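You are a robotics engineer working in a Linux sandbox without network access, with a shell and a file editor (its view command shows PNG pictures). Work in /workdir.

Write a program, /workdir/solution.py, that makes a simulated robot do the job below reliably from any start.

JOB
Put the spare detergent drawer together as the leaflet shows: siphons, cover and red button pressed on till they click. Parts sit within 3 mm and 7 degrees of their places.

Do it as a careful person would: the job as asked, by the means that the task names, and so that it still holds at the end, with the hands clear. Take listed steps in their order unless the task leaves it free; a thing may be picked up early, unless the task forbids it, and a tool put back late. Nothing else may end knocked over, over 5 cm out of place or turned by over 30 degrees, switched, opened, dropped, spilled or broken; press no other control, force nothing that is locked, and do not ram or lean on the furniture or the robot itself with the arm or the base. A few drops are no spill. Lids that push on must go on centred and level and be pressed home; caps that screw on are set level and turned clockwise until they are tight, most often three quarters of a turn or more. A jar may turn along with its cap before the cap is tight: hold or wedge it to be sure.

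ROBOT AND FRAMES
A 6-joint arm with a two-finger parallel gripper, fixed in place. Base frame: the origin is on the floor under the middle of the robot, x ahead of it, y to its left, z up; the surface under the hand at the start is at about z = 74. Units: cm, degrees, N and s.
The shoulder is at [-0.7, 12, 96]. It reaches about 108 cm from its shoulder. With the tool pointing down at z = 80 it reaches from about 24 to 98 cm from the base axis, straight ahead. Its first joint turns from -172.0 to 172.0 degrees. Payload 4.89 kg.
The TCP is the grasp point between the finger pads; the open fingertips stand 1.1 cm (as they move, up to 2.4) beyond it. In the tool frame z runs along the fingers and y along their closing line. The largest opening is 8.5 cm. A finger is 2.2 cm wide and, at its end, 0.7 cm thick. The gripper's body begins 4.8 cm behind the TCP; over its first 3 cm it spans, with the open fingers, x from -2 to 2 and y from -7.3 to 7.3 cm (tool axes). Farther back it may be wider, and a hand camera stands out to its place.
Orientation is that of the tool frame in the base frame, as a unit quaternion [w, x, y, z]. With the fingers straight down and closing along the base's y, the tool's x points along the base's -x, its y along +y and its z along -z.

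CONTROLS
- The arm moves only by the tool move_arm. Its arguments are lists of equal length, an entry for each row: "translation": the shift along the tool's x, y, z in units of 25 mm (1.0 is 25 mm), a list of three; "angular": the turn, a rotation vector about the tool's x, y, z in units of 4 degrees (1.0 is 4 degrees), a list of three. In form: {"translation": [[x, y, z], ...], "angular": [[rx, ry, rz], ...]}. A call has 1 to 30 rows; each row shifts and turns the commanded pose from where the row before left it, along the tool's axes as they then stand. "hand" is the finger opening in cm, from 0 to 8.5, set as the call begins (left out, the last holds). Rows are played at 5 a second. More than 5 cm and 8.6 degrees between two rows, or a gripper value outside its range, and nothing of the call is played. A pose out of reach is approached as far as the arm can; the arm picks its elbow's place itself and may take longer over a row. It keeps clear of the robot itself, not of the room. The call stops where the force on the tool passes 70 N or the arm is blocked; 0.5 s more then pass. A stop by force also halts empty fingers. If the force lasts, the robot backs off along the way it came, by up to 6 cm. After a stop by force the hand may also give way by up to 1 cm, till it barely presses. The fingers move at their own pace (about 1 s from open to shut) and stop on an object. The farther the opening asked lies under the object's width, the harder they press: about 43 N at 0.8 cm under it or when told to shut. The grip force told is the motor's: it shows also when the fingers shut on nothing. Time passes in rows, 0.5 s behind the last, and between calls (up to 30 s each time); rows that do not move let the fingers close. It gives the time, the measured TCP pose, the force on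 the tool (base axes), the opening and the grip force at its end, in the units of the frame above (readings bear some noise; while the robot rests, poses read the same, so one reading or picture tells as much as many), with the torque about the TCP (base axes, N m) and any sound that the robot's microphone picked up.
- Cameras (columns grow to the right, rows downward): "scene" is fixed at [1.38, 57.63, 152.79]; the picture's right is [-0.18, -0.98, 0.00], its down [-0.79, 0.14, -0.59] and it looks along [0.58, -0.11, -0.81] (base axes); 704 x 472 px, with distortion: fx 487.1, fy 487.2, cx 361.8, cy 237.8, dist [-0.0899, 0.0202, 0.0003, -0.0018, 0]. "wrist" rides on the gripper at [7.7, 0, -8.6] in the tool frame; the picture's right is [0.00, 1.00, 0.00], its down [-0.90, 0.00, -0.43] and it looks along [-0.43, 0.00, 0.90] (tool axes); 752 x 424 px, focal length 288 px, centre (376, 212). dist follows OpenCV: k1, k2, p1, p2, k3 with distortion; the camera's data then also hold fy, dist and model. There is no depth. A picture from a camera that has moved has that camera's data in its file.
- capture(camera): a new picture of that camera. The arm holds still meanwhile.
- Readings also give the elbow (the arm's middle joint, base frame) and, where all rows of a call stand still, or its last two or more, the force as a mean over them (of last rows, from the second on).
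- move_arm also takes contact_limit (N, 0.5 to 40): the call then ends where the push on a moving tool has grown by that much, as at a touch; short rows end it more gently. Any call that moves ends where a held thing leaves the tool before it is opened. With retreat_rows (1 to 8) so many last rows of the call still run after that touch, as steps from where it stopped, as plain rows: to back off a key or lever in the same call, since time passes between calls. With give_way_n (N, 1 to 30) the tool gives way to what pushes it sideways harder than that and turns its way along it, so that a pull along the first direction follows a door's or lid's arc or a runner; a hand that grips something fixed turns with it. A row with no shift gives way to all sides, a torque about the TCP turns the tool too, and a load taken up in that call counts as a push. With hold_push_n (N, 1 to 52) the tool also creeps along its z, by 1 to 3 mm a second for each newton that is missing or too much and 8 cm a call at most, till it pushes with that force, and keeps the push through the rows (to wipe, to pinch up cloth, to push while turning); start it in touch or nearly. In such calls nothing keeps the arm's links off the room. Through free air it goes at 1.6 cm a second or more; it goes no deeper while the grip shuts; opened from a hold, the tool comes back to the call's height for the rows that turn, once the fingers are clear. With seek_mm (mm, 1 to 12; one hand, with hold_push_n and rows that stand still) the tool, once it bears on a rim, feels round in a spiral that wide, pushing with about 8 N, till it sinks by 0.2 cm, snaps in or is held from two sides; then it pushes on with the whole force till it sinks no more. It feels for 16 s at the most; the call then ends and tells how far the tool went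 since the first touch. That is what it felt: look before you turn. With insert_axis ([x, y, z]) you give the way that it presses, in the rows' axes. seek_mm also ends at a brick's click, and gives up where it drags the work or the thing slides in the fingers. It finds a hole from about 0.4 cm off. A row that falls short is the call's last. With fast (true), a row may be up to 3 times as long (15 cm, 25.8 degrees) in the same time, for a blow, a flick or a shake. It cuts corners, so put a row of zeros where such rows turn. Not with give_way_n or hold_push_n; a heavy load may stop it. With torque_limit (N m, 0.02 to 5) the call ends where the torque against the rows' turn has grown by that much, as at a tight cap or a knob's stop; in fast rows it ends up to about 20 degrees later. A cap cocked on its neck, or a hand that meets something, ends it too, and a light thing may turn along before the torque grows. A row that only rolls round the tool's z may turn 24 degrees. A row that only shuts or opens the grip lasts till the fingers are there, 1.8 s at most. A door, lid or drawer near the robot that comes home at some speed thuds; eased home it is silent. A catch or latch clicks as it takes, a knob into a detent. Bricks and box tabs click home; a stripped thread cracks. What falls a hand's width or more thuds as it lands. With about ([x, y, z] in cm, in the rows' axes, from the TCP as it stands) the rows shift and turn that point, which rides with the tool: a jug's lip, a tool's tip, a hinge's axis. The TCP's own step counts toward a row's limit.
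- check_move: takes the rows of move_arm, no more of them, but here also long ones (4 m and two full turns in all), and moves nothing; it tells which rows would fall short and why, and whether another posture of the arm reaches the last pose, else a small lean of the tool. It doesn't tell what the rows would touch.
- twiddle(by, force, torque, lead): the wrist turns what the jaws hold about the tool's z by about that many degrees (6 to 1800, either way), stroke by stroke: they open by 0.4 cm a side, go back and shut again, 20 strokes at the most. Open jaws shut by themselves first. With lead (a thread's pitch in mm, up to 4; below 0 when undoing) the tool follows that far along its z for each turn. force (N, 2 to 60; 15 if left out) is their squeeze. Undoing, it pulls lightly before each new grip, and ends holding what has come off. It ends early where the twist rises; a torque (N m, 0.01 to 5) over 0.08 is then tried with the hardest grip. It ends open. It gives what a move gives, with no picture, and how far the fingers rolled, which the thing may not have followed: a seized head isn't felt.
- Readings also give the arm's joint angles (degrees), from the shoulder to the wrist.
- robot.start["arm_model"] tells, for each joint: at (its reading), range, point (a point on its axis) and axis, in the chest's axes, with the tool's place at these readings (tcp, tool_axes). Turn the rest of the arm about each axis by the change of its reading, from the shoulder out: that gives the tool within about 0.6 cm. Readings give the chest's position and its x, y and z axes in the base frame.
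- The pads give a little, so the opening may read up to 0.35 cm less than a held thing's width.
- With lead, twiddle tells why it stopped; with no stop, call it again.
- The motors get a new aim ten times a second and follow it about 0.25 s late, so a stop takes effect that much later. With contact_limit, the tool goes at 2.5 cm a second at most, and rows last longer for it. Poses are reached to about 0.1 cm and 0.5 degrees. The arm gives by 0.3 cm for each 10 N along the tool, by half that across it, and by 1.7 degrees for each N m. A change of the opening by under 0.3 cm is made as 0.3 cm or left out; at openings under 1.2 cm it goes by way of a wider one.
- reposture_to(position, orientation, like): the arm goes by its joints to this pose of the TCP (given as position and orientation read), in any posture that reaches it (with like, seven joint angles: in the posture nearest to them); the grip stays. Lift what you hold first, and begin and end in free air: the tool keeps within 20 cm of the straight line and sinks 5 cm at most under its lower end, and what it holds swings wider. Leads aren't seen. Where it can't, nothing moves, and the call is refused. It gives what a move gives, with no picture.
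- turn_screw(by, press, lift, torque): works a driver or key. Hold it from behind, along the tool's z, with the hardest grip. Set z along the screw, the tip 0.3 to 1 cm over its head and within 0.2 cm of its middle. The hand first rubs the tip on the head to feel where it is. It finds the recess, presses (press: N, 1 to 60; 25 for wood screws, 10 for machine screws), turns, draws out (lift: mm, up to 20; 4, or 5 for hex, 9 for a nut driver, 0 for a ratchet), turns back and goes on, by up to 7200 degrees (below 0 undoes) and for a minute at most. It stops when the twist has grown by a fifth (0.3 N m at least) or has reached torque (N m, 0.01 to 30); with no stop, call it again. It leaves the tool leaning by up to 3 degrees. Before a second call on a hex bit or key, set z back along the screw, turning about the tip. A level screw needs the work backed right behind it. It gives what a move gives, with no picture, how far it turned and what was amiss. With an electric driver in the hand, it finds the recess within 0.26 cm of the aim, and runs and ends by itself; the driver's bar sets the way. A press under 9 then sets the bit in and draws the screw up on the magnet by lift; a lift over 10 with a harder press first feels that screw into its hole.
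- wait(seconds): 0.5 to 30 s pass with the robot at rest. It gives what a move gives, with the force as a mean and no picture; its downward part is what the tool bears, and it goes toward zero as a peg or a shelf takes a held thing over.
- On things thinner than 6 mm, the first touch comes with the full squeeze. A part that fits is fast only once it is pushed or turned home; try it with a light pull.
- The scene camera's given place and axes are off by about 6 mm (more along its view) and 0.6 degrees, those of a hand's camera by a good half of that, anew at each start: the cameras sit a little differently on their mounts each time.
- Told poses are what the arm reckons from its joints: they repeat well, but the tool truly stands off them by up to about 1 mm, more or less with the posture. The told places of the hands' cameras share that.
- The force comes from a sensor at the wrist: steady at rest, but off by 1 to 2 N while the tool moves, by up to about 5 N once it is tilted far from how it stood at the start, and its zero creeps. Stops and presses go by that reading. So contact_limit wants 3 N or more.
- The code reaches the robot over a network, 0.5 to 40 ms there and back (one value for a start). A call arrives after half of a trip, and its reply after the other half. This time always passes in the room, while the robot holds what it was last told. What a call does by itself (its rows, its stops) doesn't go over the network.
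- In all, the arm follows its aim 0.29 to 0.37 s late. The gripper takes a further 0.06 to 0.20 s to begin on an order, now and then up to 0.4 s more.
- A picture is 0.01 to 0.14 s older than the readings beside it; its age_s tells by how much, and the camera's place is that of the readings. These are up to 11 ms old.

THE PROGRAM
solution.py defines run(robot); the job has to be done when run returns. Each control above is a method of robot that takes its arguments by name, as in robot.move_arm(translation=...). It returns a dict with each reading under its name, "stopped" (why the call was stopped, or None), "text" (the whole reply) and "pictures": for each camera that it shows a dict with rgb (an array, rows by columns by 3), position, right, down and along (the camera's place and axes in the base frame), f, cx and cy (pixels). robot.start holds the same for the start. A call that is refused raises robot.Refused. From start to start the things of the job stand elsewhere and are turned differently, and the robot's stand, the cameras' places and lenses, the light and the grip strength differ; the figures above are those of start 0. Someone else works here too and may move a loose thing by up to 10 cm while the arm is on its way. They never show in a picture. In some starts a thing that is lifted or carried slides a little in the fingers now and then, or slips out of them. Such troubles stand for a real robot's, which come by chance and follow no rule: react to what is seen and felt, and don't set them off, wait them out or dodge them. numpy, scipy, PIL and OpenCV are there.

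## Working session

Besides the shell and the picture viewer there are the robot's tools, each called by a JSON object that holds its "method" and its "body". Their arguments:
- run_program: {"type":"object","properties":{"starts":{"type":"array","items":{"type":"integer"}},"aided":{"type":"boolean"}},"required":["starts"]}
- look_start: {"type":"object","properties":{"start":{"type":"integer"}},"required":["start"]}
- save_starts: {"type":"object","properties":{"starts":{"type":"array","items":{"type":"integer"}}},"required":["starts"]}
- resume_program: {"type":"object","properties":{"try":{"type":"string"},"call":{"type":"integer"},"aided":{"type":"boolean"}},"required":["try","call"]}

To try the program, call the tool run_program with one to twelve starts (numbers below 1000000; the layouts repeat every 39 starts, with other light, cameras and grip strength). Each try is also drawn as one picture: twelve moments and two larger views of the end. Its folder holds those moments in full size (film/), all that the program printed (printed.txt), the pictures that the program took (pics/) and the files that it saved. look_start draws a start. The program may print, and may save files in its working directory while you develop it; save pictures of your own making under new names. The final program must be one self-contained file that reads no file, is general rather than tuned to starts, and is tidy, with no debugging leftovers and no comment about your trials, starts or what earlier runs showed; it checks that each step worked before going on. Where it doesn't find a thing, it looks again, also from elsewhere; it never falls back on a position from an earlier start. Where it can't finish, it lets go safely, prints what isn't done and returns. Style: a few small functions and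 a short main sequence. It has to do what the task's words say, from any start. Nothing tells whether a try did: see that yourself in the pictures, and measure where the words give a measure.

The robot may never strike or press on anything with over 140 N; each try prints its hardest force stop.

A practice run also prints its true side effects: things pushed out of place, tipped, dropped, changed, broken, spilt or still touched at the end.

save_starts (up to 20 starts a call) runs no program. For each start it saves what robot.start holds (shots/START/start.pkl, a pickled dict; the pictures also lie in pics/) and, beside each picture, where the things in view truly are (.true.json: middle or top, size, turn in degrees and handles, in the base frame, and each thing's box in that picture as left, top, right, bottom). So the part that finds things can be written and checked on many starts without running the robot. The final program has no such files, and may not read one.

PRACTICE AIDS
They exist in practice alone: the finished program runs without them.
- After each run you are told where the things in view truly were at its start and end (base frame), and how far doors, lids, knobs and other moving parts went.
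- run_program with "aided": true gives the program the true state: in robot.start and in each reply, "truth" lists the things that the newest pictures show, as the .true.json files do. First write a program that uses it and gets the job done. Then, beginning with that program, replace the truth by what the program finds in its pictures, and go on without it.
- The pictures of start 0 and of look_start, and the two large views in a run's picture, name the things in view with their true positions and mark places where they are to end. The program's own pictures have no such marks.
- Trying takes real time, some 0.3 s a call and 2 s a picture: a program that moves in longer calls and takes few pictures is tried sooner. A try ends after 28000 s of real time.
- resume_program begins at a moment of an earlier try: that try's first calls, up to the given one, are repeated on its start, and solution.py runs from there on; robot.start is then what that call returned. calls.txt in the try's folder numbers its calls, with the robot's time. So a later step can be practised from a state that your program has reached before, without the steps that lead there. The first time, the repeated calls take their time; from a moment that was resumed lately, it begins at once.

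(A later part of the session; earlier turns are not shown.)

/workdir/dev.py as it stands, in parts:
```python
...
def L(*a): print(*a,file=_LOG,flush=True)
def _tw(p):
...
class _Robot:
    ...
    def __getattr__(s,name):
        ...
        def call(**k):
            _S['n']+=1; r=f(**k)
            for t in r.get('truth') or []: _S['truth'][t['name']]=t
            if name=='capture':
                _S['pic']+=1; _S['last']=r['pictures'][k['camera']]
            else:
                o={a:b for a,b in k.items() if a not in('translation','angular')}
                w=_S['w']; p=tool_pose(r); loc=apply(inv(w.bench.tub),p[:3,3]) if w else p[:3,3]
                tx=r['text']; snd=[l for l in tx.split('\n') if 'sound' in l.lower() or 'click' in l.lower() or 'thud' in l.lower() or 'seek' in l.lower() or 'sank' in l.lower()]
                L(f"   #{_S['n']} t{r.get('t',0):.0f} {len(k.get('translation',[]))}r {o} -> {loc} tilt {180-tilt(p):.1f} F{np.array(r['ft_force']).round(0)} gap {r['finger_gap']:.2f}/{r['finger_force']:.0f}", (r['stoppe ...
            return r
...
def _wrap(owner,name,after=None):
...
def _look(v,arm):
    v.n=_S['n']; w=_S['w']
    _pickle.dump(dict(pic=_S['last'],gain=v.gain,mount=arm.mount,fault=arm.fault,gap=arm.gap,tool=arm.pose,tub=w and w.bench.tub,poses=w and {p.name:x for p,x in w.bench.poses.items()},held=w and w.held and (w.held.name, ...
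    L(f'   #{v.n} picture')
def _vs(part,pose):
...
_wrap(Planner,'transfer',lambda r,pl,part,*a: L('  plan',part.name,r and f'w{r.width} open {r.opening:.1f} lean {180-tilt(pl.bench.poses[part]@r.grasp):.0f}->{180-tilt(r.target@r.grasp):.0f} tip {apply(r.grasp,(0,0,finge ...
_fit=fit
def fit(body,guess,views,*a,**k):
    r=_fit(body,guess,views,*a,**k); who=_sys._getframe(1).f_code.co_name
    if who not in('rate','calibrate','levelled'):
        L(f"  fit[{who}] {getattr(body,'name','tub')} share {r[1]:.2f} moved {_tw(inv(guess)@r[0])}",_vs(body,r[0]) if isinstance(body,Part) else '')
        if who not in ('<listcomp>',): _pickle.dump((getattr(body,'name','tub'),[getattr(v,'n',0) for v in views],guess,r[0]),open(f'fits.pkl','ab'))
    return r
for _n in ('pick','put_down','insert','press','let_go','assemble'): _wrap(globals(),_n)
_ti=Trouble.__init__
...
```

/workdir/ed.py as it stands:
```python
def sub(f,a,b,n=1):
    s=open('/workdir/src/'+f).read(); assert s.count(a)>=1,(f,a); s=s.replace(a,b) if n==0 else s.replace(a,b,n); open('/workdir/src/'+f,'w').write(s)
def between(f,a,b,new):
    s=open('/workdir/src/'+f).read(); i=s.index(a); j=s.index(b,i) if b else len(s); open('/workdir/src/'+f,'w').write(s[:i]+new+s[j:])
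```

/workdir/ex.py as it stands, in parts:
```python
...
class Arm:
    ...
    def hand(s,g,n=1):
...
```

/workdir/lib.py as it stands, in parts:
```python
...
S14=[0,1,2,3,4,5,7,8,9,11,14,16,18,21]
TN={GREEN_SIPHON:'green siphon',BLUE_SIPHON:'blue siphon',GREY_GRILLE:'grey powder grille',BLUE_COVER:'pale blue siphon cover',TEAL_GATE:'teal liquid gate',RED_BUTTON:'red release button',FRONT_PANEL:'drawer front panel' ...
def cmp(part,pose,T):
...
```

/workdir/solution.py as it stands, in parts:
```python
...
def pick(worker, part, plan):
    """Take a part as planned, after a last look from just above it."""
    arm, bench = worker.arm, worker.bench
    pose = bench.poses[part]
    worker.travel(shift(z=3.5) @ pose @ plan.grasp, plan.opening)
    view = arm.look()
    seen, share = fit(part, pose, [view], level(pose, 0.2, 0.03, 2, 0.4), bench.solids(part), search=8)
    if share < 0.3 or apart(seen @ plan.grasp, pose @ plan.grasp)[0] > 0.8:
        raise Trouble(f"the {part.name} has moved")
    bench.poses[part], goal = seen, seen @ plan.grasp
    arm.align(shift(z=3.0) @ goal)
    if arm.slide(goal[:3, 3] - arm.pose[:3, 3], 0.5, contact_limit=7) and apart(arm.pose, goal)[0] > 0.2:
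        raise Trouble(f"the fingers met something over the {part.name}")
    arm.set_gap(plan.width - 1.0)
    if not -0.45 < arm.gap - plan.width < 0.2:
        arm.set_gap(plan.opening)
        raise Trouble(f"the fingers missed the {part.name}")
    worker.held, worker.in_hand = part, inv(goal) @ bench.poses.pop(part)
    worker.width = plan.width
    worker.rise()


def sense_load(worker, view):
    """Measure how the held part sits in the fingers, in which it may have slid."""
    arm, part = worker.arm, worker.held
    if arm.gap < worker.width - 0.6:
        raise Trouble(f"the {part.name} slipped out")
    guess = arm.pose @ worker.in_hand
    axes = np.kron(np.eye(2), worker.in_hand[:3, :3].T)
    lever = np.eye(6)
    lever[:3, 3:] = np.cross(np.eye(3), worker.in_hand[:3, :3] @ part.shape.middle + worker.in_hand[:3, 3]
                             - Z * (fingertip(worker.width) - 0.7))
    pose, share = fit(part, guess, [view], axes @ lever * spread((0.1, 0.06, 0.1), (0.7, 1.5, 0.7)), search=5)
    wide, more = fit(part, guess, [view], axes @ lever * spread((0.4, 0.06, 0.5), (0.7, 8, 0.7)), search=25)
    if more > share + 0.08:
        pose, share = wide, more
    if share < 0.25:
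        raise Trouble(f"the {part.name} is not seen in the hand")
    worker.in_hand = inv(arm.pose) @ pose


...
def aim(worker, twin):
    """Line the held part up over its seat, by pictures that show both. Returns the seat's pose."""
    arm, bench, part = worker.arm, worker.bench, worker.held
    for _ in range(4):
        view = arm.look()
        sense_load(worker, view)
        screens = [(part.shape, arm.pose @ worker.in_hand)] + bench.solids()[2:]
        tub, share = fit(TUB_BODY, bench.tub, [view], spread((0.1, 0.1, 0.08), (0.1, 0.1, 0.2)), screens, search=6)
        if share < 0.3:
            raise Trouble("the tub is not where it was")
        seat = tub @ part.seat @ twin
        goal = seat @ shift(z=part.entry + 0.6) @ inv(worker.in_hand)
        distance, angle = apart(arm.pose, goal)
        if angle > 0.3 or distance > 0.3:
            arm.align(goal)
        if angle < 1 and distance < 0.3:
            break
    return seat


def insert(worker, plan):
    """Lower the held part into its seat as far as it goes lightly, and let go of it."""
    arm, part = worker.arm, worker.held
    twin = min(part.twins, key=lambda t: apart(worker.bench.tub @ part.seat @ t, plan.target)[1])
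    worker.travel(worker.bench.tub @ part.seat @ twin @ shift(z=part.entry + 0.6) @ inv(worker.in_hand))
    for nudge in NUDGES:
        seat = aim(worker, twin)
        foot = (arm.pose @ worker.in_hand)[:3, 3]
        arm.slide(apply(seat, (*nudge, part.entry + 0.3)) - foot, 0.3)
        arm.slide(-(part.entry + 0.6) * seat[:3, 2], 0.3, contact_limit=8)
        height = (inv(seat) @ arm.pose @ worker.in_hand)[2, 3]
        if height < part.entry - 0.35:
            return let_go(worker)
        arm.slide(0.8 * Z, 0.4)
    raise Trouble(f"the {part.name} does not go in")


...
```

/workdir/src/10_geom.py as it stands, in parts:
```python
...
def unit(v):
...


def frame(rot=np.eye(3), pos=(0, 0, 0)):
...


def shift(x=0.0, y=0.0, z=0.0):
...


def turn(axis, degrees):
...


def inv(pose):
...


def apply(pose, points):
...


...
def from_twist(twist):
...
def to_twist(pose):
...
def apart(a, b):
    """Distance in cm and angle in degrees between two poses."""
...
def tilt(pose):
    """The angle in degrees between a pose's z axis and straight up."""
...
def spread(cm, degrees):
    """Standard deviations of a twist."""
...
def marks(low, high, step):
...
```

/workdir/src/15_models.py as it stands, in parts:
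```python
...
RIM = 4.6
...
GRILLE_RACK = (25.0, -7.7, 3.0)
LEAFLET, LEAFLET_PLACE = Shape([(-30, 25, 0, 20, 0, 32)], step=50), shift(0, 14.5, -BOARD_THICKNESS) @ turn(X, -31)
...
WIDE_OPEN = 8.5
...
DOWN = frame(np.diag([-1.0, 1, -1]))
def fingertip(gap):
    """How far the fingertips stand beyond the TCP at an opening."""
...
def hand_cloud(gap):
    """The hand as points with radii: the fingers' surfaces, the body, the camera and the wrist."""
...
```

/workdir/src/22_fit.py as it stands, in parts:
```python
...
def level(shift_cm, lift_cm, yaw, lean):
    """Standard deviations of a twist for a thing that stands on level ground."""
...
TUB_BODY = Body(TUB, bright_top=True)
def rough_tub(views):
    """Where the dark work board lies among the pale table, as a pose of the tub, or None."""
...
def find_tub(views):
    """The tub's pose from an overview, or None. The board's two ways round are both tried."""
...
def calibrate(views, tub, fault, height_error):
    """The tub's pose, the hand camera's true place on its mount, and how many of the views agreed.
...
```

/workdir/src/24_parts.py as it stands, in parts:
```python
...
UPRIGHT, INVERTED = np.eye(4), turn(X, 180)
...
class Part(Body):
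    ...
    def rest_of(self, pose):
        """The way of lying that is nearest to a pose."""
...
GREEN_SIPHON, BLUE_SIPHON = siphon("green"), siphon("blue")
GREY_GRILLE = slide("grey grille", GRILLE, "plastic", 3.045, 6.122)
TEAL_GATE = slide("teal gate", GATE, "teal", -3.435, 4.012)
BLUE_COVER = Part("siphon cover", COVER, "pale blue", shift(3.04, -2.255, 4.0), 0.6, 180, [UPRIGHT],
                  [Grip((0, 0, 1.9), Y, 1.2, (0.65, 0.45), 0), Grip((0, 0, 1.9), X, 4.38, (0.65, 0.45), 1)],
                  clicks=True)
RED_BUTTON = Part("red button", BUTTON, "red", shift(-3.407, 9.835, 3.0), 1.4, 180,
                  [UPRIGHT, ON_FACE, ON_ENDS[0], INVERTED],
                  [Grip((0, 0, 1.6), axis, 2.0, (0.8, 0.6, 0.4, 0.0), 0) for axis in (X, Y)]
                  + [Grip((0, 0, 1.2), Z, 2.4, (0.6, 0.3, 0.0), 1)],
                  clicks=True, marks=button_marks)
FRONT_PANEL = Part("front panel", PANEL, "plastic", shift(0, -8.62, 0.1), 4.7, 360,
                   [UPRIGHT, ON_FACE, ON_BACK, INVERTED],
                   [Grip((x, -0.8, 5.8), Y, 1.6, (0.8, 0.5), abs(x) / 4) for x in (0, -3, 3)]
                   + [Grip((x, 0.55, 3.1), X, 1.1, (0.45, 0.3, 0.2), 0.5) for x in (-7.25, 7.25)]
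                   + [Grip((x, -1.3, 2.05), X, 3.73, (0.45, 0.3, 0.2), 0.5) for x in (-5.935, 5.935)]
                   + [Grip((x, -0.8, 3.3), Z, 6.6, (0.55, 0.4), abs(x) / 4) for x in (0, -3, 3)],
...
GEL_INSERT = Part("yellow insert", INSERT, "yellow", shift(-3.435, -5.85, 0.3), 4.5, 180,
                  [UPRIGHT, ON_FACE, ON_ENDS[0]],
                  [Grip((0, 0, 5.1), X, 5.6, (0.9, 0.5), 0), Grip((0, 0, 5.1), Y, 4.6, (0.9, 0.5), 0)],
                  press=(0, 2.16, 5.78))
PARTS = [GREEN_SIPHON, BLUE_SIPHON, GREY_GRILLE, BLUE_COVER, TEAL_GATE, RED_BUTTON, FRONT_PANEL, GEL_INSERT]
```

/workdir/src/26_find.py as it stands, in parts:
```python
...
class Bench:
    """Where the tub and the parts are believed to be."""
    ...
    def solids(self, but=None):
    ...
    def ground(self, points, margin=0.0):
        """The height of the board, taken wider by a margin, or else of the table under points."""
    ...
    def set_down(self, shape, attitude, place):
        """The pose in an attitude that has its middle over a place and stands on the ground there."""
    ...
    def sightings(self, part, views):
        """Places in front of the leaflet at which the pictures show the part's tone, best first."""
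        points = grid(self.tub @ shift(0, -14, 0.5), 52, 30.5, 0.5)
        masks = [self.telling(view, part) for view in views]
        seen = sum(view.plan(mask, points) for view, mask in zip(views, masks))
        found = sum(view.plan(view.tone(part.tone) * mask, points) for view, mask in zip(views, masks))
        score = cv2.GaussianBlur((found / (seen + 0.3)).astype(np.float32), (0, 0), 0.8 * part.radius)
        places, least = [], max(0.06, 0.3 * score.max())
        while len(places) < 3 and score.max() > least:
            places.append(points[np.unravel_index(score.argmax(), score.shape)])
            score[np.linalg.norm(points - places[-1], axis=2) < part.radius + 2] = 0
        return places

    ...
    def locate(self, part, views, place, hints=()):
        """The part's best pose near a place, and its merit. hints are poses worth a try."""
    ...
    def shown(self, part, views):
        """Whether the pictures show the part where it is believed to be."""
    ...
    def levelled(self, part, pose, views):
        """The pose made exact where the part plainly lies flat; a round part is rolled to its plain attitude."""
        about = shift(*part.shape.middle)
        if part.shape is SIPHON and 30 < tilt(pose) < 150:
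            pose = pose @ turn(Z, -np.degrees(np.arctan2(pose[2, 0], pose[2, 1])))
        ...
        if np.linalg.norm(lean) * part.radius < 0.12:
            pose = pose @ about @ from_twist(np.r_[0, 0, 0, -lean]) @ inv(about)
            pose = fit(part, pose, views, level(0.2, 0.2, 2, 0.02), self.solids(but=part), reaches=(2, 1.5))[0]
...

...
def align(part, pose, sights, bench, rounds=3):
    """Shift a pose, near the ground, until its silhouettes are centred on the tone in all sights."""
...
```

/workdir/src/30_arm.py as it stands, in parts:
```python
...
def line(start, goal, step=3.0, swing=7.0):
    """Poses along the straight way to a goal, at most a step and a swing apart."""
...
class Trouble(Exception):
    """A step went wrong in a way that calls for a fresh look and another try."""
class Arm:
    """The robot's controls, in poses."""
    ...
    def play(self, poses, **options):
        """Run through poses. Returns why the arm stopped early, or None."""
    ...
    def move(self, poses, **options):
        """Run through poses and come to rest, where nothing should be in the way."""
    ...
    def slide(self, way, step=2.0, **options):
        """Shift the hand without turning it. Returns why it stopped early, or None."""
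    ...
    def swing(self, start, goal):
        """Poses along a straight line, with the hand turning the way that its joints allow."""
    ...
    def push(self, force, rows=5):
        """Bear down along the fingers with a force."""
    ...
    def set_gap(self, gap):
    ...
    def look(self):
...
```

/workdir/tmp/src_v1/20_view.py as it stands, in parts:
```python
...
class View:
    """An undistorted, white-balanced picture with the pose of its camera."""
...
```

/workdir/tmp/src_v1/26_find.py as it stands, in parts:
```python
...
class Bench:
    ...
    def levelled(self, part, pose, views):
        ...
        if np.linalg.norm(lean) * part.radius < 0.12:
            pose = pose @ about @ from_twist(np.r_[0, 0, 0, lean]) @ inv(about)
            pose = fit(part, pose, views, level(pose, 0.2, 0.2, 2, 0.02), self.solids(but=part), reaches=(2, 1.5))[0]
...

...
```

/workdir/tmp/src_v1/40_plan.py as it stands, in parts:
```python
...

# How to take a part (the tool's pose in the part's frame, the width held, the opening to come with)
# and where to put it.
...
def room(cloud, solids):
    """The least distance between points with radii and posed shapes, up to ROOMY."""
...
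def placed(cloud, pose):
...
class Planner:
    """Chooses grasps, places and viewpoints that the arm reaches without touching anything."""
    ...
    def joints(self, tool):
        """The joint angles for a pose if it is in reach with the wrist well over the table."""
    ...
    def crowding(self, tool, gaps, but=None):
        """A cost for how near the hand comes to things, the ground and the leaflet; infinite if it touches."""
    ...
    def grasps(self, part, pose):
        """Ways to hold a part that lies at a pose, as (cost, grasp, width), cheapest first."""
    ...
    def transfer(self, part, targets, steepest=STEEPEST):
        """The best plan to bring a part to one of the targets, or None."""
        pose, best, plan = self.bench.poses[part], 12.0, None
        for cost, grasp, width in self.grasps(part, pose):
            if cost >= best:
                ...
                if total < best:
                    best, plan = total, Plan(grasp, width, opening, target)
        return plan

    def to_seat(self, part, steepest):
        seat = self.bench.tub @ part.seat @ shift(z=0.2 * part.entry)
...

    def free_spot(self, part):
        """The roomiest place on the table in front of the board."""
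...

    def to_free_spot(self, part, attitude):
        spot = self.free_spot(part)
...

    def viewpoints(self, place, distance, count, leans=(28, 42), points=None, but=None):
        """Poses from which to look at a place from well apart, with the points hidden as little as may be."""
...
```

```bash
cd /workdir && python - <<'E'
from ed import *
sub('26_find.py','np.r_[0, 0, 0, -lean]','np.r_[0, 0, 0, lean]')
between('40_plan.py','    def to_seat','    def free_spot','''    def to_seat(self, part):
        """A plan to take a part straight to its seat. Only what can't be stood up first goes in at a slant."""
        seats = [self.bench.tub @ part.seat @ shift(z=0.1) @ twin for twin in part.twins]
        return self.transfer(part, seats, 8) or (None if part.stands else self.transfer(part, seats))

''')
between('40_plan.py','    def to_free_spot','    def viewpoints','''    def to_free_spot(self, part):
        """A plan to put a part down in the open: upright if that can be done in one move, else as near to it as may be."""
        spot, now = self.free_spot(part), part.rest_of(self.bench.poses[part])
        lying = [rest for rest in part.rests if abs(rest[2, 2]) < 0.5]
        for attitudes in ([UPRIGHT] * part.stands, lying * bool(now[2, 2] < -0.5), [now]):
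            plan = self.transfer(part, [self.bench.set_down(part.shape, turn(Z, yaw) @ attitude, spot)
                                        for attitude in attitudes for yaw in range(0, 360, 30)])
            if plan:
                return plan
        return None

    def fingertips_on(self, point, but=None):
        """A pose with the shut fingertips straight down on a point, or None."""
        now = np.array(self.arm.reading["joint angles"])
        tools = [frame(self.bench.tub[:3, :3], point + fingertip(0) * Z) @ turn(Z, yaw) @ DOWN for yaw in range(0, 360, 45)]
        costs = [np.inf if self.joints(tool) is None else np.abs(self.joints(tool) - now).sum() / 300
                 + self.crowding(shift(z=0.5) @ tool, (0,), but) for tool in tools]
        return tools[np.argmin(costs)] if np.isfinite(min(costs)) else None

''')
sub('40_plan.py','''        pose, best, plan = self.bench.poses[part], 12.0, None
        for cost, grasp, width in self.grasps(part, pose):''','''        pose, best, plan = self.bench.poses[part], 12.0, None
        for cost, grasp, width in self.grasps(part, pose) if targets else ():''')
sub('40_plan.py',"Plan(grasp, width, opening, target)","Plan(pose, grasp, width, opening, target)")
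between('40_plan.py','# How to take a part','ROOMY =','''# Where a part lies, how to take it (the tool's pose in the part's frame, the width held, the opening
# to come with) and where to put it.
Plan = namedtuple("Plan", "source grasp width opening target")
''')
E
cat > src/50_work.py <<'E'
# ---------------------------------------------------------------- looking and moving about

SURE = 0.58
SURVEY = [(24, 0), (0, -18), (-24, -6), (-22, 10), (24, -22), (24, 10), (0, 0), (-24, -26), (42, -8), (-42, -8)]
WALL_JOINT = (-0.39, 3.86, RIM)


class Worker:
    """The arm at the bench: it travels, looks, and keeps track of the part in the hand."""

    def __init__(self, arm, tub):
        self.arm, self.bench = arm, Bench(tub)
        self.planner = Planner(arm, self.bench)
        self.held, self.plan, self.in_hand, self.done = None, None, None, set()

    @property
    def load(self):
        """The pose of the part in the hand."""
        return self.arm.pose @ self.in_hand

    def over(self, tool):
        """The pose straight above at which the hand and its load clear everything on the bench."""
        cloud = hand_cloud(round(self.arm.gap, 1))
        if self.held:
            load = apply(self.in_hand, self.held.shape.corners)
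            cloud = np.vstack([cloud, np.c_[load, np.zeros(len(load))]])
        lowest = (apply(tool, cloud[:, :3])[:, 2] - cloud[:, 3]).min()
        tool = shift(z=max(0, self.bench.safe_height - lowest)) @ tool
        depth = -room(placed(cloud, tool), [(LEAFLET, self.bench.tub @ LEAFLET_PLACE)])
        return shift(z=2 * max(0, depth)) @ tool

    def rise(self):
        high = self.over(self.arm.pose)
        if high[2, 3] > self.arm.pose[2, 3] + 0.3:
            self.arm.move(line(self.arm.pose, high, 1.5))

    def travel(self, goal, gap=None):
        """Go up, across and down to a pose; the fingers may take another opening on the way across."""
        self.rise()
        poses = [self.arm.pose]
        for pose in self.arm.swing(self.arm.pose, self.over(goal)):
            poses += line(poses[-1], self.over(pose), 4.0, 8.0)
        self.arm.move(poses[1:], **({} if gap is None else {"hand": float(gap)}))
        if self.arm.pose[2, 3] > goal[2, 3] + 0.3:
            self.arm.move(line(self.arm.pose, goal, 1.5), contact_limit=8)
        if apart(self.arm.pose, goal)[0] > 1:
            raise Trouble("the arm fell short")

    def tour(self, viewpoints):
        views = []
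        for tool in viewpoints:
            self.travel(tool, WIDE_OPEN)
            views.append(self.arm.look())
        return views

    def touch(self, point, but=None):
        """Set the shut fingertips on a point. Returns how much higher than the point they met something."""
        tool = self.planner.fingertips_on(point, but)
        if tool is None:
            raise Trouble("the fingers can't get to a place")
        self.travel(shift(z=1.3) @ tool, 0)
        self.arm.slide(tool[:3, 3] - 0.7 * Z - self.arm.pose[:3, 3], 0.2, contact_limit=4)
        if self.arm.pose[2, 3] > tool[2, 3] - 0.55:
            self.arm.push(5, 3)
        return self.arm.pose[2, 3] - tool[2, 3]

    def learn_camera(self):
        """Look at the tub from several sides and feel its height, to fix its pose and the hand camera's.
        Returns the views, or none if they don't agree."""
        arm, bench, viewpoints = self.arm, self.bench, self.planner.viewpoints
        middle = apply(bench.tub, (0, 0, RIM))
        views = self.tour(viewpoints(middle, 23, 3) + viewpoints(middle, 27, 1, (55, 48))
                          + viewpoints(middle, 21, 1, (3, 12, 20)))
        bench.tub, arm.fault, count = calibrate(views, bench.tub, arm.fault, 1.0)
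        higher = self.touch(apply(bench.tub, WALL_JOINT)) if count >= 3 else np.inf
        if abs(higher) > 0.6:
            return []
        bench.tub, arm.fault, _ = calibrate(views, shift(z=higher) @ bench.tub, arm.fault, 0.01)
        return views

    def survey(self, stops, views=()):
        """Look over the bench from a number of stops and note where the missing parts are."""
        bench, views = self.bench, list(views)
        for x, y in SURVEY[:stops]:
            views += self.tour(self.planner.viewpoints(apply(bench.tub, (x, y, 0)), 36, 1, (15, 28, 42)))
        for part in sorted(PARTS, key=lambda p: p.tone == "plastic"):
            if part not in bench.poses:
                pose, merit = bench.locate(part, views, apply(bench.tub, GRILLE_RACK)) if part is GREY_GRILLE else (None, 0)
                if merit < 0.5:
                    pose, merit = max((pose, merit), bench.search(part, views), key=lambda found: found[1])
                if merit > 0.35:
                    bench.poses[part] = pose

    def review(self, views, around):
        """Note loose parts that have turned up close around a place."""
        for part in PARTS:
            if part in self.bench.poses and part not in self.done and not self.bench.shown(part, views):
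                pose, merit = self.bench.search(part, views, around)
                if merit > 0.5:
                    self.bench.poses[part] = pose

    def examine(self, part):
        """Find a loose part and measure its pose from close by."""
        for attempt in range(4):
            if part not in self.bench.poses:
                self.survey(3 + 3 * attempt)
            if part in self.bench.poses and self.measure(part, attempt > 0):
                return
        raise Trouble(f"the {part.name} is not to be seen")

    def measure(self, part, again):
        bench = self.bench
        guess = bench.poses.pop(part)
        place, points = apply(guess, part.shape.middle), apply(guess, part.shape.skin[::7])
        count = 3 if again or part in (FRONT_PANEL, RED_BUTTON) else 2
        views = self.tour(self.planner.viewpoints(place, 20 + 0.7 * part.radius, count, (42, 28) if again else (28, 42), points))
        self.review(views, place)
        pose, merit = bench.locate(part, views, place, [guess])
        if merit < SURE:
            pose, merit = max((pose, merit), bench.search(part, views), key=lambda found: found[1])
        if merit > 0.35:
            bench.poses[part] = bench.levelled(part, pose, views)
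        return merit > SURE - 0.1 * again and np.linalg.norm(apply(pose, part.shape.middle) - place) < 5

    def inspect(self, parts):
        """Look at parts that were put into the tub. Returns those that aren't in their seats."""
        bench, astray = self.bench, []
        points = np.vstack([apply(bench.poses[part], part.shape.skin[::5]) for part in parts])
        points = points[points[:, 2] > bench.tub[2, 3] + RIM - 1]
        views = self.tour(self.planner.viewpoints(points.mean(0), 23, 3, points=points, but=parts[0]))
        bench.tub = fit(TUB_BODY, bench.tub, views, level(0.15, 0.01, 0.5, 0.02), bench.solids()[2:], search=6)[0]
        for part in parts:
            seat = bench.seat(part, bench.poses[part])
            pose, share = fit(part, seat, views, spread(0.2, 2), bench.solids(part), search=10)
            distance, angle = apart(seat @ shift(*part.shape.middle), pose @ shift(*part.shape.middle))
            bench.poses[part] = pose
            if share < 0.35 or distance > 0.25 or angle > 4:
                astray.append(part)
        return astray
E
cat > src/60_skills.py <<'E'
# ---------------------------------------------------------------- handling

IN_PLANE = np.array([1, 0, 1, 0, 1, 0])
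SEATED = 0.4
NUDGES = [(0, 0), (0, 0), (0, 0.1), (0, -0.1), (0.12, 0), (-0.12, 0)]
# How a held part may have moved between the pads (across, along the closing line, up), how many pixels
# to search for that, and how much better the picture must then agree.
SLIPS = [(spread((0.08, 0.05, 0.1), (0.25, 1.2, 0.25)), 5, 0), (spread((0.12, 0.05, 0.5), (0.25, 3, 0.25)), 25, 0.04),
         (spread((0.4, 0.1, 0.5), (4, 10, 4)), 30, 0.15)]


def pick(worker, part, plan):
    """Take a part as planned, after a last look from just above it."""
    arm, bench = worker.arm, worker.bench
    worker.travel(shift(z=3.5) @ plan.source @ plan.grasp, plan.opening)
    seen, share = fit(part, plan.source, [arm.look()], level(0.2, 0.03, 2, 0.4), bench.solids(part), search=8)
    goal = seen @ plan.grasp
    if share < 0.3 or apart(goal, plan.source @ plan.grasp)[0] > 0.6:
        raise Trouble(f"the {part.name} has moved")
    arm.align(shift(z=3.0) @ goal)
    if arm.slide(goal[:3, 3] - arm.pose[:3, 3], 0.5, contact_limit=7) and apart(arm.pose, goal)[0] > 0.2:
        raise Trouble(f"the fingers met something over the {part.name}")
    off = IN_PLANE * to_twist(inv(arm.pose) @ goal)
    arm.set_gap(plan.width - 1.0)
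    if not -0.4 < arm.gap - plan.width < 0.2:
        arm.set_gap(max(plan.opening, arm.gap + 0.7))
        raise Trouble(f"the fingers missed the {part.name}")
    worker.held, worker.plan, worker.in_hand = part, plan, from_twist(off) @ inv(plan.grasp)
    del bench.poses[part]
    worker.rise()


def sense_load(worker, view):
    """Measure how the held part sits in the fingers, in which it may have slid."""
    arm, part, plan = worker.arm, worker.held, worker.plan
    guess = arm.pose @ from_twist(IN_PLANE * to_twist(worker.in_hand @ plan.grasp)) @ inv(plan.grasp)
    across = unit(np.cross(arm.pose[:3, 1], Z))
    pads = frame(np.c_[across, arm.pose[:3, 1], np.cross(across, arm.pose[:3, 1])],
                 apply(arm.pose, (0, 0, fingertip(plan.width) - 0.6)))
    fits = [fit(part, guess, [view], sigma, worker.bench.solids(), search, pivot=pads) + (margin,)
            for sigma, search, margin in SLIPS]
    pose, share, _ = max(fits, key=lambda f: f[1] - f[2])
    if share < 0.2 or arm.gap < plan.width - 0.6:
        raise Trouble(f"the {part.name} is not seen in the hand")
    worker.in_hand = inv(arm.pose) @ pose


def let_go(worker):
    """Open the fingers a little and draw them off the part, the way that they came."""
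    arm, pose = worker.arm, worker.load
    arm.set_gap(arm.gap + 0.7)
    worker.bench.poses[worker.held], worker.held = pose, None
    arm.slide(2.5 * unit(0.5 * Z + (pose @ inv(worker.plan.source))[:3, 2]), 0.5)


def put_down(worker, target):
    """Set the held part on the ground."""
    arm = worker.arm
    worker.travel(shift(z=2.5) @ target @ inv(worker.in_hand))
    sense_load(worker, arm.look())
    arm.align(shift(z=1.0) @ target @ inv(worker.in_hand))
    arm.slide(-1.5 * Z, 0.15, contact_limit=4)
    let_go(worker)


def aim(worker):
    """Line the held part up over its seat, by pictures that show both. Returns the seat's pose."""
    arm, bench, part = worker.arm, worker.bench, worker.held
    for _ in range(4):
        view = arm.look()
        sense_load(worker, view)
        screens = [(part.shape, worker.load)] + bench.solids()[2:]
        tub, share = fit(TUB_BODY, bench.tub, [view], level(0.1, 0.06, 0.3, 0.1), screens, search=6)
        if share < 0.3:
            raise Trouble("the tub is not where it was")
        seat = tub @ inv(bench.tub) @ bench.seat(part, worker.plan.target)
        goal = seat @ shift(z=part.entry + 0.6) @ inv(worker.in_hand)
        distance, angle = apart(arm.pose, goal)
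        if angle > 0.3 or distance > 0.3:
            arm.align(goal)
        if angle < 1 and distance < 0.3:
            break
    return seat


def insert(worker):
    """Lower the held part into its seat as far as it goes lightly, and let go of it."""
    arm, part = worker.arm, worker.held
    worker.travel(worker.plan.target @ shift(z=part.entry + 1.3) @ inv(worker.in_hand))
    for nudge in NUDGES:
        seat = aim(worker)
        arm.slide(apply(seat, (*nudge, part.entry + 0.3)) - worker.load[:3, 3], 0.3)
        arm.slide(-(part.entry + 0.6) * seat[:3, 2], 0.3, contact_limit=8)
        if SEATED < (inv(seat) @ worker.load)[2, 3] < part.entry - 0.5 and tilt(arm.pose) > 170:
            arm.push(18, 8)
        if arm.gap < worker.plan.width - 0.6:
            raise Trouble(f"the {part.name} slipped out")
        height = (inv(seat) @ worker.load)[2, 3]
        if height < SEATED:
            return let_go(worker)
        arm.slide((part.entry + 0.8 - height) * Z, 0.5)
    raise Trouble(f"the {part.name} does not go in")


def press(worker, part):
    """Push a part home with the shut fingertips, no harder than it takes."""
    arm, bench = worker.arm, worker.bench
    seat = bench.seat(part, bench.poses[part])
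    if -0.3 < worker.touch(apply(seat, part.press), part) < 0.8:
        for force in (15, 27, 39, 52) if part.clicks else (15, 27):
            if not arm.clicked:
                arm.push(force)
        bench.poses[part] = seat
    arm.slide(4 * Z, 1.0)


def bring(worker, part):
    """Take a loose part one move nearer to its seat. Returns whether it is now in there."""
    worker.examine(part)
    seating = worker.planner.to_seat(part)
    plan = seating or worker.planner.to_free_spot(part)
    if plan is None:
        raise Trouble(f"the fingers can't get at the {part.name}")
    pick(worker, part, plan)
    worker.arm.clicked = False
    if seating:
        insert(worker)
    else:
        put_down(worker, plan.target)
    return bool(seating)


def make_fast(worker, part):
    """Press a part that is in its seat home where it needs that. Returns whether it is home."""
    if part.clicks:
        press(worker, part)
        return worker.arm.clicked
    if worker.inspect([part]):
        press(worker, part)
        return not worker.inspect([part])
    return True


def recover(worker):
    """Get the hand empty and clear after something went wrong."""
    arm, bench, part = worker.arm, worker.bench, worker.held
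    if part:
        arm.play([arm.pose] * 3)
        if arm.gap < worker.plan.width - 0.6:
            bench.poses[part] = bench.set_down(part.shape, worker.load, apply(worker.load, part.shape.middle))
            worker.held = None
        else:
            worker.travel(shift(z=2.5) @ worker.plan.source @ inv(worker.in_hand))
            arm.slide(-3 * Z, 0.2, contact_limit=4)
            let_go(worker)
    worker.rise()


def install(worker, part):
    """Bring a part into its seat and make it fast, trying again after trouble. Returns whether that worked."""
    for _ in range(12):
        try:
            recover(worker)
            if bring(worker, part) and make_fast(worker, part):
                worker.done.add(part)
                return True
        except Trouble as trouble:
            print(f"{part.name}: {trouble}; trying again")
    return False


def set_up(arm):
    """Find the tub, from one place after another, and then the parts. Returns the worker, or None."""
    home = arm.pose
    for step in ((0, 0, 0), (0, -20, 8), (0, 20, 8), (-12, 0, 12)):
        arm.play(line(arm.pose, shift(*step) @ home))
        board = rough_tub([View(arm.robot.capture(camera="scene")["pictures"]["scene"]), arm.look()])
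        if board is None:
            continue
        worker = Worker(arm, board @ turn(Z, 180 * (board[:2, 1] @ board[:2, 3] < 0)))
        overview = worker.tour(worker.planner.viewpoints(board[:3, 3], 45, 1, (12, 24)))
        tub = find_tub(overview) if overview else None
        if tub is None:
            continue
        worker.bench.tub, arm.gain = tub, overview[0].gain
        views = worker.learn_camera()
        if views:
            for view in overview + views:
                view.pose = view.told @ arm.fault
            worker.survey(3, overview + views)
            return worker
    return None
E
cat > src/90_main.py <<'E'
def run(robot):
    worker = set_up(Arm(robot))
    for part in PARTS:
        if not install(worker, part):
            print("not done:", part.name)
            break
    print("astray:", [part.name for part in worker.inspect([part for part in PARTS[::-1] if part in worker.done] or PARTS[:1])])
E
python - <<'E'
s=open('/workdir/dev.py').read()
s=s.replace("snd=[l for l in tx.split('\\n') if 'sound' in l.lower() or 'click' in l.lower() or 'thud' in l.lower() or 'seek' in l.lower() or 'sank' in l.lower()]","snd=[l for l in tx.split('\\n') if l.startswith('heard') or 'seek' in l.lower() or 'sank' in l.lower()]")
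s=s.replace("w.in_hand,w.width)","w.in_hand,w.plan.width)")
s=s.replace("('pick','put_down','insert','press','let_go','assemble')","('pick','put_down','insert','press','let_go','install')")
s=s.replace("if who not in('rate','calibrate','levelled')","if who not in('rate','calibrate','levelled','panel_marks')")
s=s.replace("if who not in ('<listcomp>',): _pickle","_pickle")
s=s.replace("_fit=fit\n","""_wrap(Worker,'touch',lambda r,*a: L(f'  touch {r:.2f}'))
_wrap(Worker,'inspect',lambda r,*a: L('  astray',[p.name for p in r]))
_wrap(globals(),'calibrate',lambda r,*a: L('  calibrate',r[0][:3,3],_tw(r[1]),r[2]))
_wrap(globals(),'sense_load',lambda r,w,*a: L('  in hand',_tw(w.in_hand@w.plan.grasp),_vs(w.held,w.load)))
_fit=fit
""")
open('/workdir/dev.py','w').write(s)
E
python build.py dev.py && cat > t18.py <<'E'
from lib import *
import time
# offline: calibration with a felt height, then close-view fits against the truth
cal=pickle.load(open('tmp/cal.pkl','rb')); out={}
for s in [int(a) for a in sys.argv[1:]] or S14:
    st,arm,V,T=load(s)
    cv=[V[k] for k in V if k[:3] in('cal','tub')]
    if s==S14[0]: print(list(V))
    tub=cal[s][0].copy(); tub[2,3]=75.1
    tub,fault,n=calibrate(cv,tub,cal[s][1],0.01); out[s]=(tub,fault)
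    for v in V.values(): v.pose=v.told@fault
    b=Bench(tub); sur=[V[k] for k in V if k[:3] in('sur','ove')]
    for part in [GREEN_SIPHON,BLUE_SIPHON,BLUE_COVER,TEAL_GATE,RED_BUTTON,GEL_INSERT,GREY_GRILLE,FRONT_PANEL]:
        pose,m=b.search(part,sur) if part is not GREY_GRILLE else b.locate(part,sur,apply(b.tub,(25,-7.7,2)))
        if pose is not None: b.poses[part]=pose
        cl=[V[k] for k in V if k[:-1]==TN[part]]
        if cl and pose is not None and part in(FRONT_PANEL,RED_BUTTON,GREEN_SIPHON):
            p2,m2=b.locate(part,cl,apply(pose,part.shape.middle),[pose]); t=T[TN[part]]
            flip=p2@shift(0,0,3.3)@turn(Y,180)@shift(0,0,-3.3)
            print(f'{s:2d} {part.name:14s} {m:.2f} {m2:.2f}',apply(p2,part.shape.middle)-t['centre'],cmp(part,p2,T)[15:],'marks %.2f / %.2f'%(part.marks(p2,cl),part.marks(fit(part,flip,cl,level(.1,.1,1,1))[0],cl)) if part is FRONT_PANEL else '')
pickle.dump(out,open('tmp/cal2.pkl','wb'))
E
timeout 570 python t18.py
```

```text
['over', 'cal0', 'cal1', 'cal2', 'cal3', 'sur0', 'sur1', 'sur2', 'drawer front panel0', 'drawer front panel1', 'blue siphon0', 'blue siphon1', 'yellow gel insert0', 'yellow gel insert1', 'green siphon0', 'green siphon1', 'pale blue siphon cover0', 'pale blue siphon cover1', 'red release button0', 'red release button1']
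 0 green siphon   0.79 0.83 [ 0.026  0.139 -0.017]  tilt  87/ 86 dyaw   -1 
 0 red button     0.86 0.84 [0.017 0.098 0.026]  tilt   1/  0 dyaw   -0 
 0 front panel    0.76 0.76 [0.002 0.086 0.085]  tilt   6/  6 dyaw    0 marks 0.21 / 0.05
 1 green siphon   0.62 0.63 [-0.009 -0.042  0.082]  tilt  87/ 86 dyaw   -0 
 1 red button     0.74 0.74 [-0.053 -0.017  0.047]  tilt   2/  0 dyaw    0 
 1 front panel    0.56 0.61 [ 0.066 -0.021 -0.161]  tilt   1/  0 dyaw   -0 marks 0.11 / 0.06
 2 green siphon   0.75 0.72 [0.063 0.094 0.054]  tilt  87/ 86 dyaw   -0 
 2 red button     0.77 0.86 [-0.018  0.044  0.039]  tilt  91/ 90 dyaw    1 
 2 front panel    0.85 0.89 [0.051 0.163 0.022]  tilt  91/ 90 dyaw    0 marks 0.20 / -0.20
 3 green siphon   0.67 0.71 [-0.079 -0.11   0.055]  tilt  86/ 86 dyaw   -2 
 3 red button     0.77 0.80 [ 0.038 -0.087 -0.002]  tilt   2/  0 dyaw    1 
 3 front panel    0.76 0.76 [ 0.023 -0.033 -0.03 ]  tilt   7/  7 dyaw    0 marks 0.12 / -0.04
 4 green siphon   0.69 0.72 [-0.03  -0.002  0.033]  tilt  86/ 86 dyaw   -0 
 4 red button     0.71 0.73 [ 0.026 -0.067  0.044]  tilt   2/  0 dyaw   -1 
 4 front panel    0.75 0.89 [-0.047 -0.075 -0.002]  tilt  90/ 90 dyaw    1 marks 0.38 / 0.11
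 5 green siphon   0.69 0.71 [0.01  0.038 0.001]  tilt 108/108 dyaw    6 
 5 red button     0.76 0.75 [0.009 0.091 0.019]  tilt   1/  0 dyaw   -2 
 5 front panel    0.57 0.85 [ 0.036 -0.026  0.1  ]  tilt   0/  0 dyaw    0 marks 0.11 / -0.20
 7 green siphon   0.65 0.68 [ 0.064 -0.001 -0.005]  tilt  87/ 86 dyaw   -2 
 7 red button     0.75 0.76 [ 0.168  0.019 -0.047]  tilt   2/  0 dyaw   -1 
 7 front panel    0.78 0.81 [ 0.017  0.004 -0.07 ]  tilt 101/100 dyaw   -0 marks 0.40 / 0.11
 8 green siphon   0.73 0.78 [ 0.032 -0.029 -0.006]  tilt  87/ 87 dyaw   -3 
 8 red button     0.80 0.83 [-0.016 -0.054  0.024]  tilt   1/  0 dyaw   -0 
 8 front panel    0.77 0.85 [ 0.026 -0.03   0.052]  tilt  92/ 90 dyaw    0 marks 0.20 / -0.20
 9 green siphon   0.65 0.71 [ 0.158 -0.091 -0.047]  tilt  87/ 86 dyaw    1 
 9 red button     0.72 0.74 [ 0.164 -0.049  0.072]  tilt   1/  0 dyaw   -1 
 9 front panel    0.82 0.88 [ 0.114 -0.012  0.006]  tilt  94/ 94 dyaw   -0 marks 0.43 / 0.12
11 green siphon   0.81 0.82 [-0.016  0.074  0.024]  tilt  87/ 87 dyaw   -4 
11 red button     0.84 0.83 [-0.018  0.     0.029]  tilt   1/  0 dyaw    0 
11 front panel    0.44 0.80 [-0.021  0.044  0.009]  tilt   0/  0 dyaw   -0 marks 0.12 / -0.20
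14 green siphon   0.67 0.72 [ 0.005 -0.044 -0.014]  tilt  89/ 86 dyaw    1 
14 red button     0.78 0.78 [ 0.003 -0.034  0.079]  tilt   2/  0 dyaw    1 
14 front panel    0.85 0.88 [-0.023  0.037  0.014]  tilt  95/ 93 dyaw   -0 marks 0.20 / -0.20
16 green siphon   0.76 0.79 [-0.016  0.089 -0.074]  tilt  86/ 86 dyaw   -1 
16 red button     0.76 0.79 [-0.017  0.092 -0.022]  tilt   1/  0 dyaw    1 
16 front panel    0.70 0.77 [-0.027  0.003 -0.048]  tilt   0/  0 dyaw   -0 marks 0.16 / -0.20
18 green siphon   0.74 0.74 [-0.068  0.045  0.03 ]  tilt  88/ 86 dyaw    2 
18 front panel    0.79 0.76 [-0.065 -0.031 -0.032]  tilt  94/ 94 dyaw    0 marks 0.41 / 0.14
21 green siphon   0.75 0.78 [ 0.081 -0.019  0.002]  tilt  85/ 86 dyaw    1 
21 red button     0.76 0.84 [-0.008 -0.061  0.057]  tilt  89/ 90 dyaw    0 
21 front panel    0.81 0.87 [0.004 0.01  0.014]  tilt  90/ 90 dyaw   -0 marks 0.44 / 0.14
```

{"method": "run_program", "body": {"starts": [4,2], "aided": true}}

```text
start 4: the program ran to its end; ended at 1122 s after 574 calls; force stops 0; side effects: none; picture: runs/012_start4/film.png
truly, at the start (base frame, cm): teal liquid gate middle [49.6, 71.5, 78.0], turned -45.0 degrees; grey powder grille middle [75.0, 26.9, 78.0], turned -45.0 degrees; yellow gel insert middle [54.9, 60.9, 78.0], turned -19.0 degrees; drawer front panel middle [32.1, 52.1, 75.2], turned -38.0 degrees; blue siphon middle [51.8, 55.4, 76.0], turned -130.0 degrees; green siphon middle [67.2, 29.1, 76.0], turned 122.0 degrees; pale blue siphon cover middle [75.9, 39.0, 76.3], turned -154.0 degrees; red release button middle [68.4, 34.8, 76.3], turned -171.0 degrees
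truly, at the end (base frame, cm): teal liquid gate middle [63.1, 55.3, 78.4], turned -45.0 degrees; grey powder grille middle [69.2, 52.2, 78.4], turned -45.0 degrees; yellow gel insert middle [57.7, 19.5, 76.9], turned -60.0 degrees; drawer front panel middle [56.4, 43.7, 78.5], turned -45.0 degrees; blue siphon middle [61.1, 44.1, 77.5], turned -173.0 degrees; green siphon middle [65.4, 48.4, 77.5], turned -13.0 degrees; pale blue siphon cover middle [63.2, 46.3, 80.4], turned 135.0 degrees; red release button middle [67.3, 59.3, 79.3], turned 135.0 degrees; detergent drawer tub middle [63.6, 50.9, 77.4], turned -45.0 degrees; drawer work board middle [61.9, 49.1, 75.1], turned -45.0 degrees; drawer leaflet middle [77.5, 73.7, 87.3], turned -43.0 degrees
not done: yellow insert
astray: ['blue siphon', 'green siphon']

start 2: the program ran to its end; ended at 985 s after 454 calls; force stops 0; side effects: none; picture: runs/012_start2/film.png
truly, at the start (base frame, cm): teal liquid gate middle [46.0, 68.0, 78.0], turned -45.0 degrees; grey powder grille middle [71.5, 23.4, 78.0], turned -45.0 degrees; yellow gel insert middle [54.4, 63.8, 78.0], turned 114.0 degrees; drawer front panel middle [28.3, 47.8, 75.2], turned 148.0 degrees; blue siphon middle [46.3, 62.8, 76.0], turned 15.0 degrees; green siphon middle [50.2, 36.3, 76.0], turned 38.0 degrees; pale blue siphon cover middle [73.2, 37.1, 76.3], turned -45.0 degrees; red release button middle [92.3, 31.2, 75.0], turned -118.0 degrees; detergent drawer tub middle [60.1, 47.3, 77.4], turned -45.0 degrees; drawer work board middle [58.3, 45.6, 75.1], turned -45.0 degrees
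truly, at the end (base frame, cm): teal liquid gate middle [59.5, 51.7, 78.4], turned -45.0 degrees; grey powder grille middle [65.6, 48.7, 78.4], turned -45.0 degrees; yellow gel insert middle [54.5, 63.8, 78.0], turned 114.0 degrees; drawer front panel middle [28.8, 48.2, 75.2], turned 150.0 degrees; blue siphon middle [57.5, 40.6, 77.5], turned 60.0 degrees; green siphon middle [61.8, 44.9, 77.5], turned 165.0 degrees; pale blue siphon cover middle [59.7, 42.7, 80.4], turned -45.0 degrees; red release button middle [63.7, 55.8, 79.3], turned 135.0 degrees; detergent drawer tub middle [60.0, 47.3, 77.4], turned -45.0 degrees; drawer work board middle [58.3, 45.6, 75.1], turned -45.0 degrees; drawer leaflet middle [74.9, 66.2, 87.3], turned -44.0 degrees
front panel: the fingers met something over the front panel; trying again
front panel: the fingers met something over the front panel; trying again
front panel: the fingers met something over the front panel; trying again
front panel: the fingers met something over the front panel; trying again
front panel: the fingers met something over the front panel; trying again
front panel: the fingers met something over the front panel; trying again
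front panel: the fingers met something over the front panel; trying again
front panel: the fingers met something over the front panel; trying again
front panel: the fingers met something over the front panel; trying again
front panel: the fingers met something over the front panel; trying again
front panel: the fingers met something over the front panel; trying again
front panel: the fingers met something over the front panel; trying again
not done: front panel
astray: ['blue siphon', 'green siphon']
```

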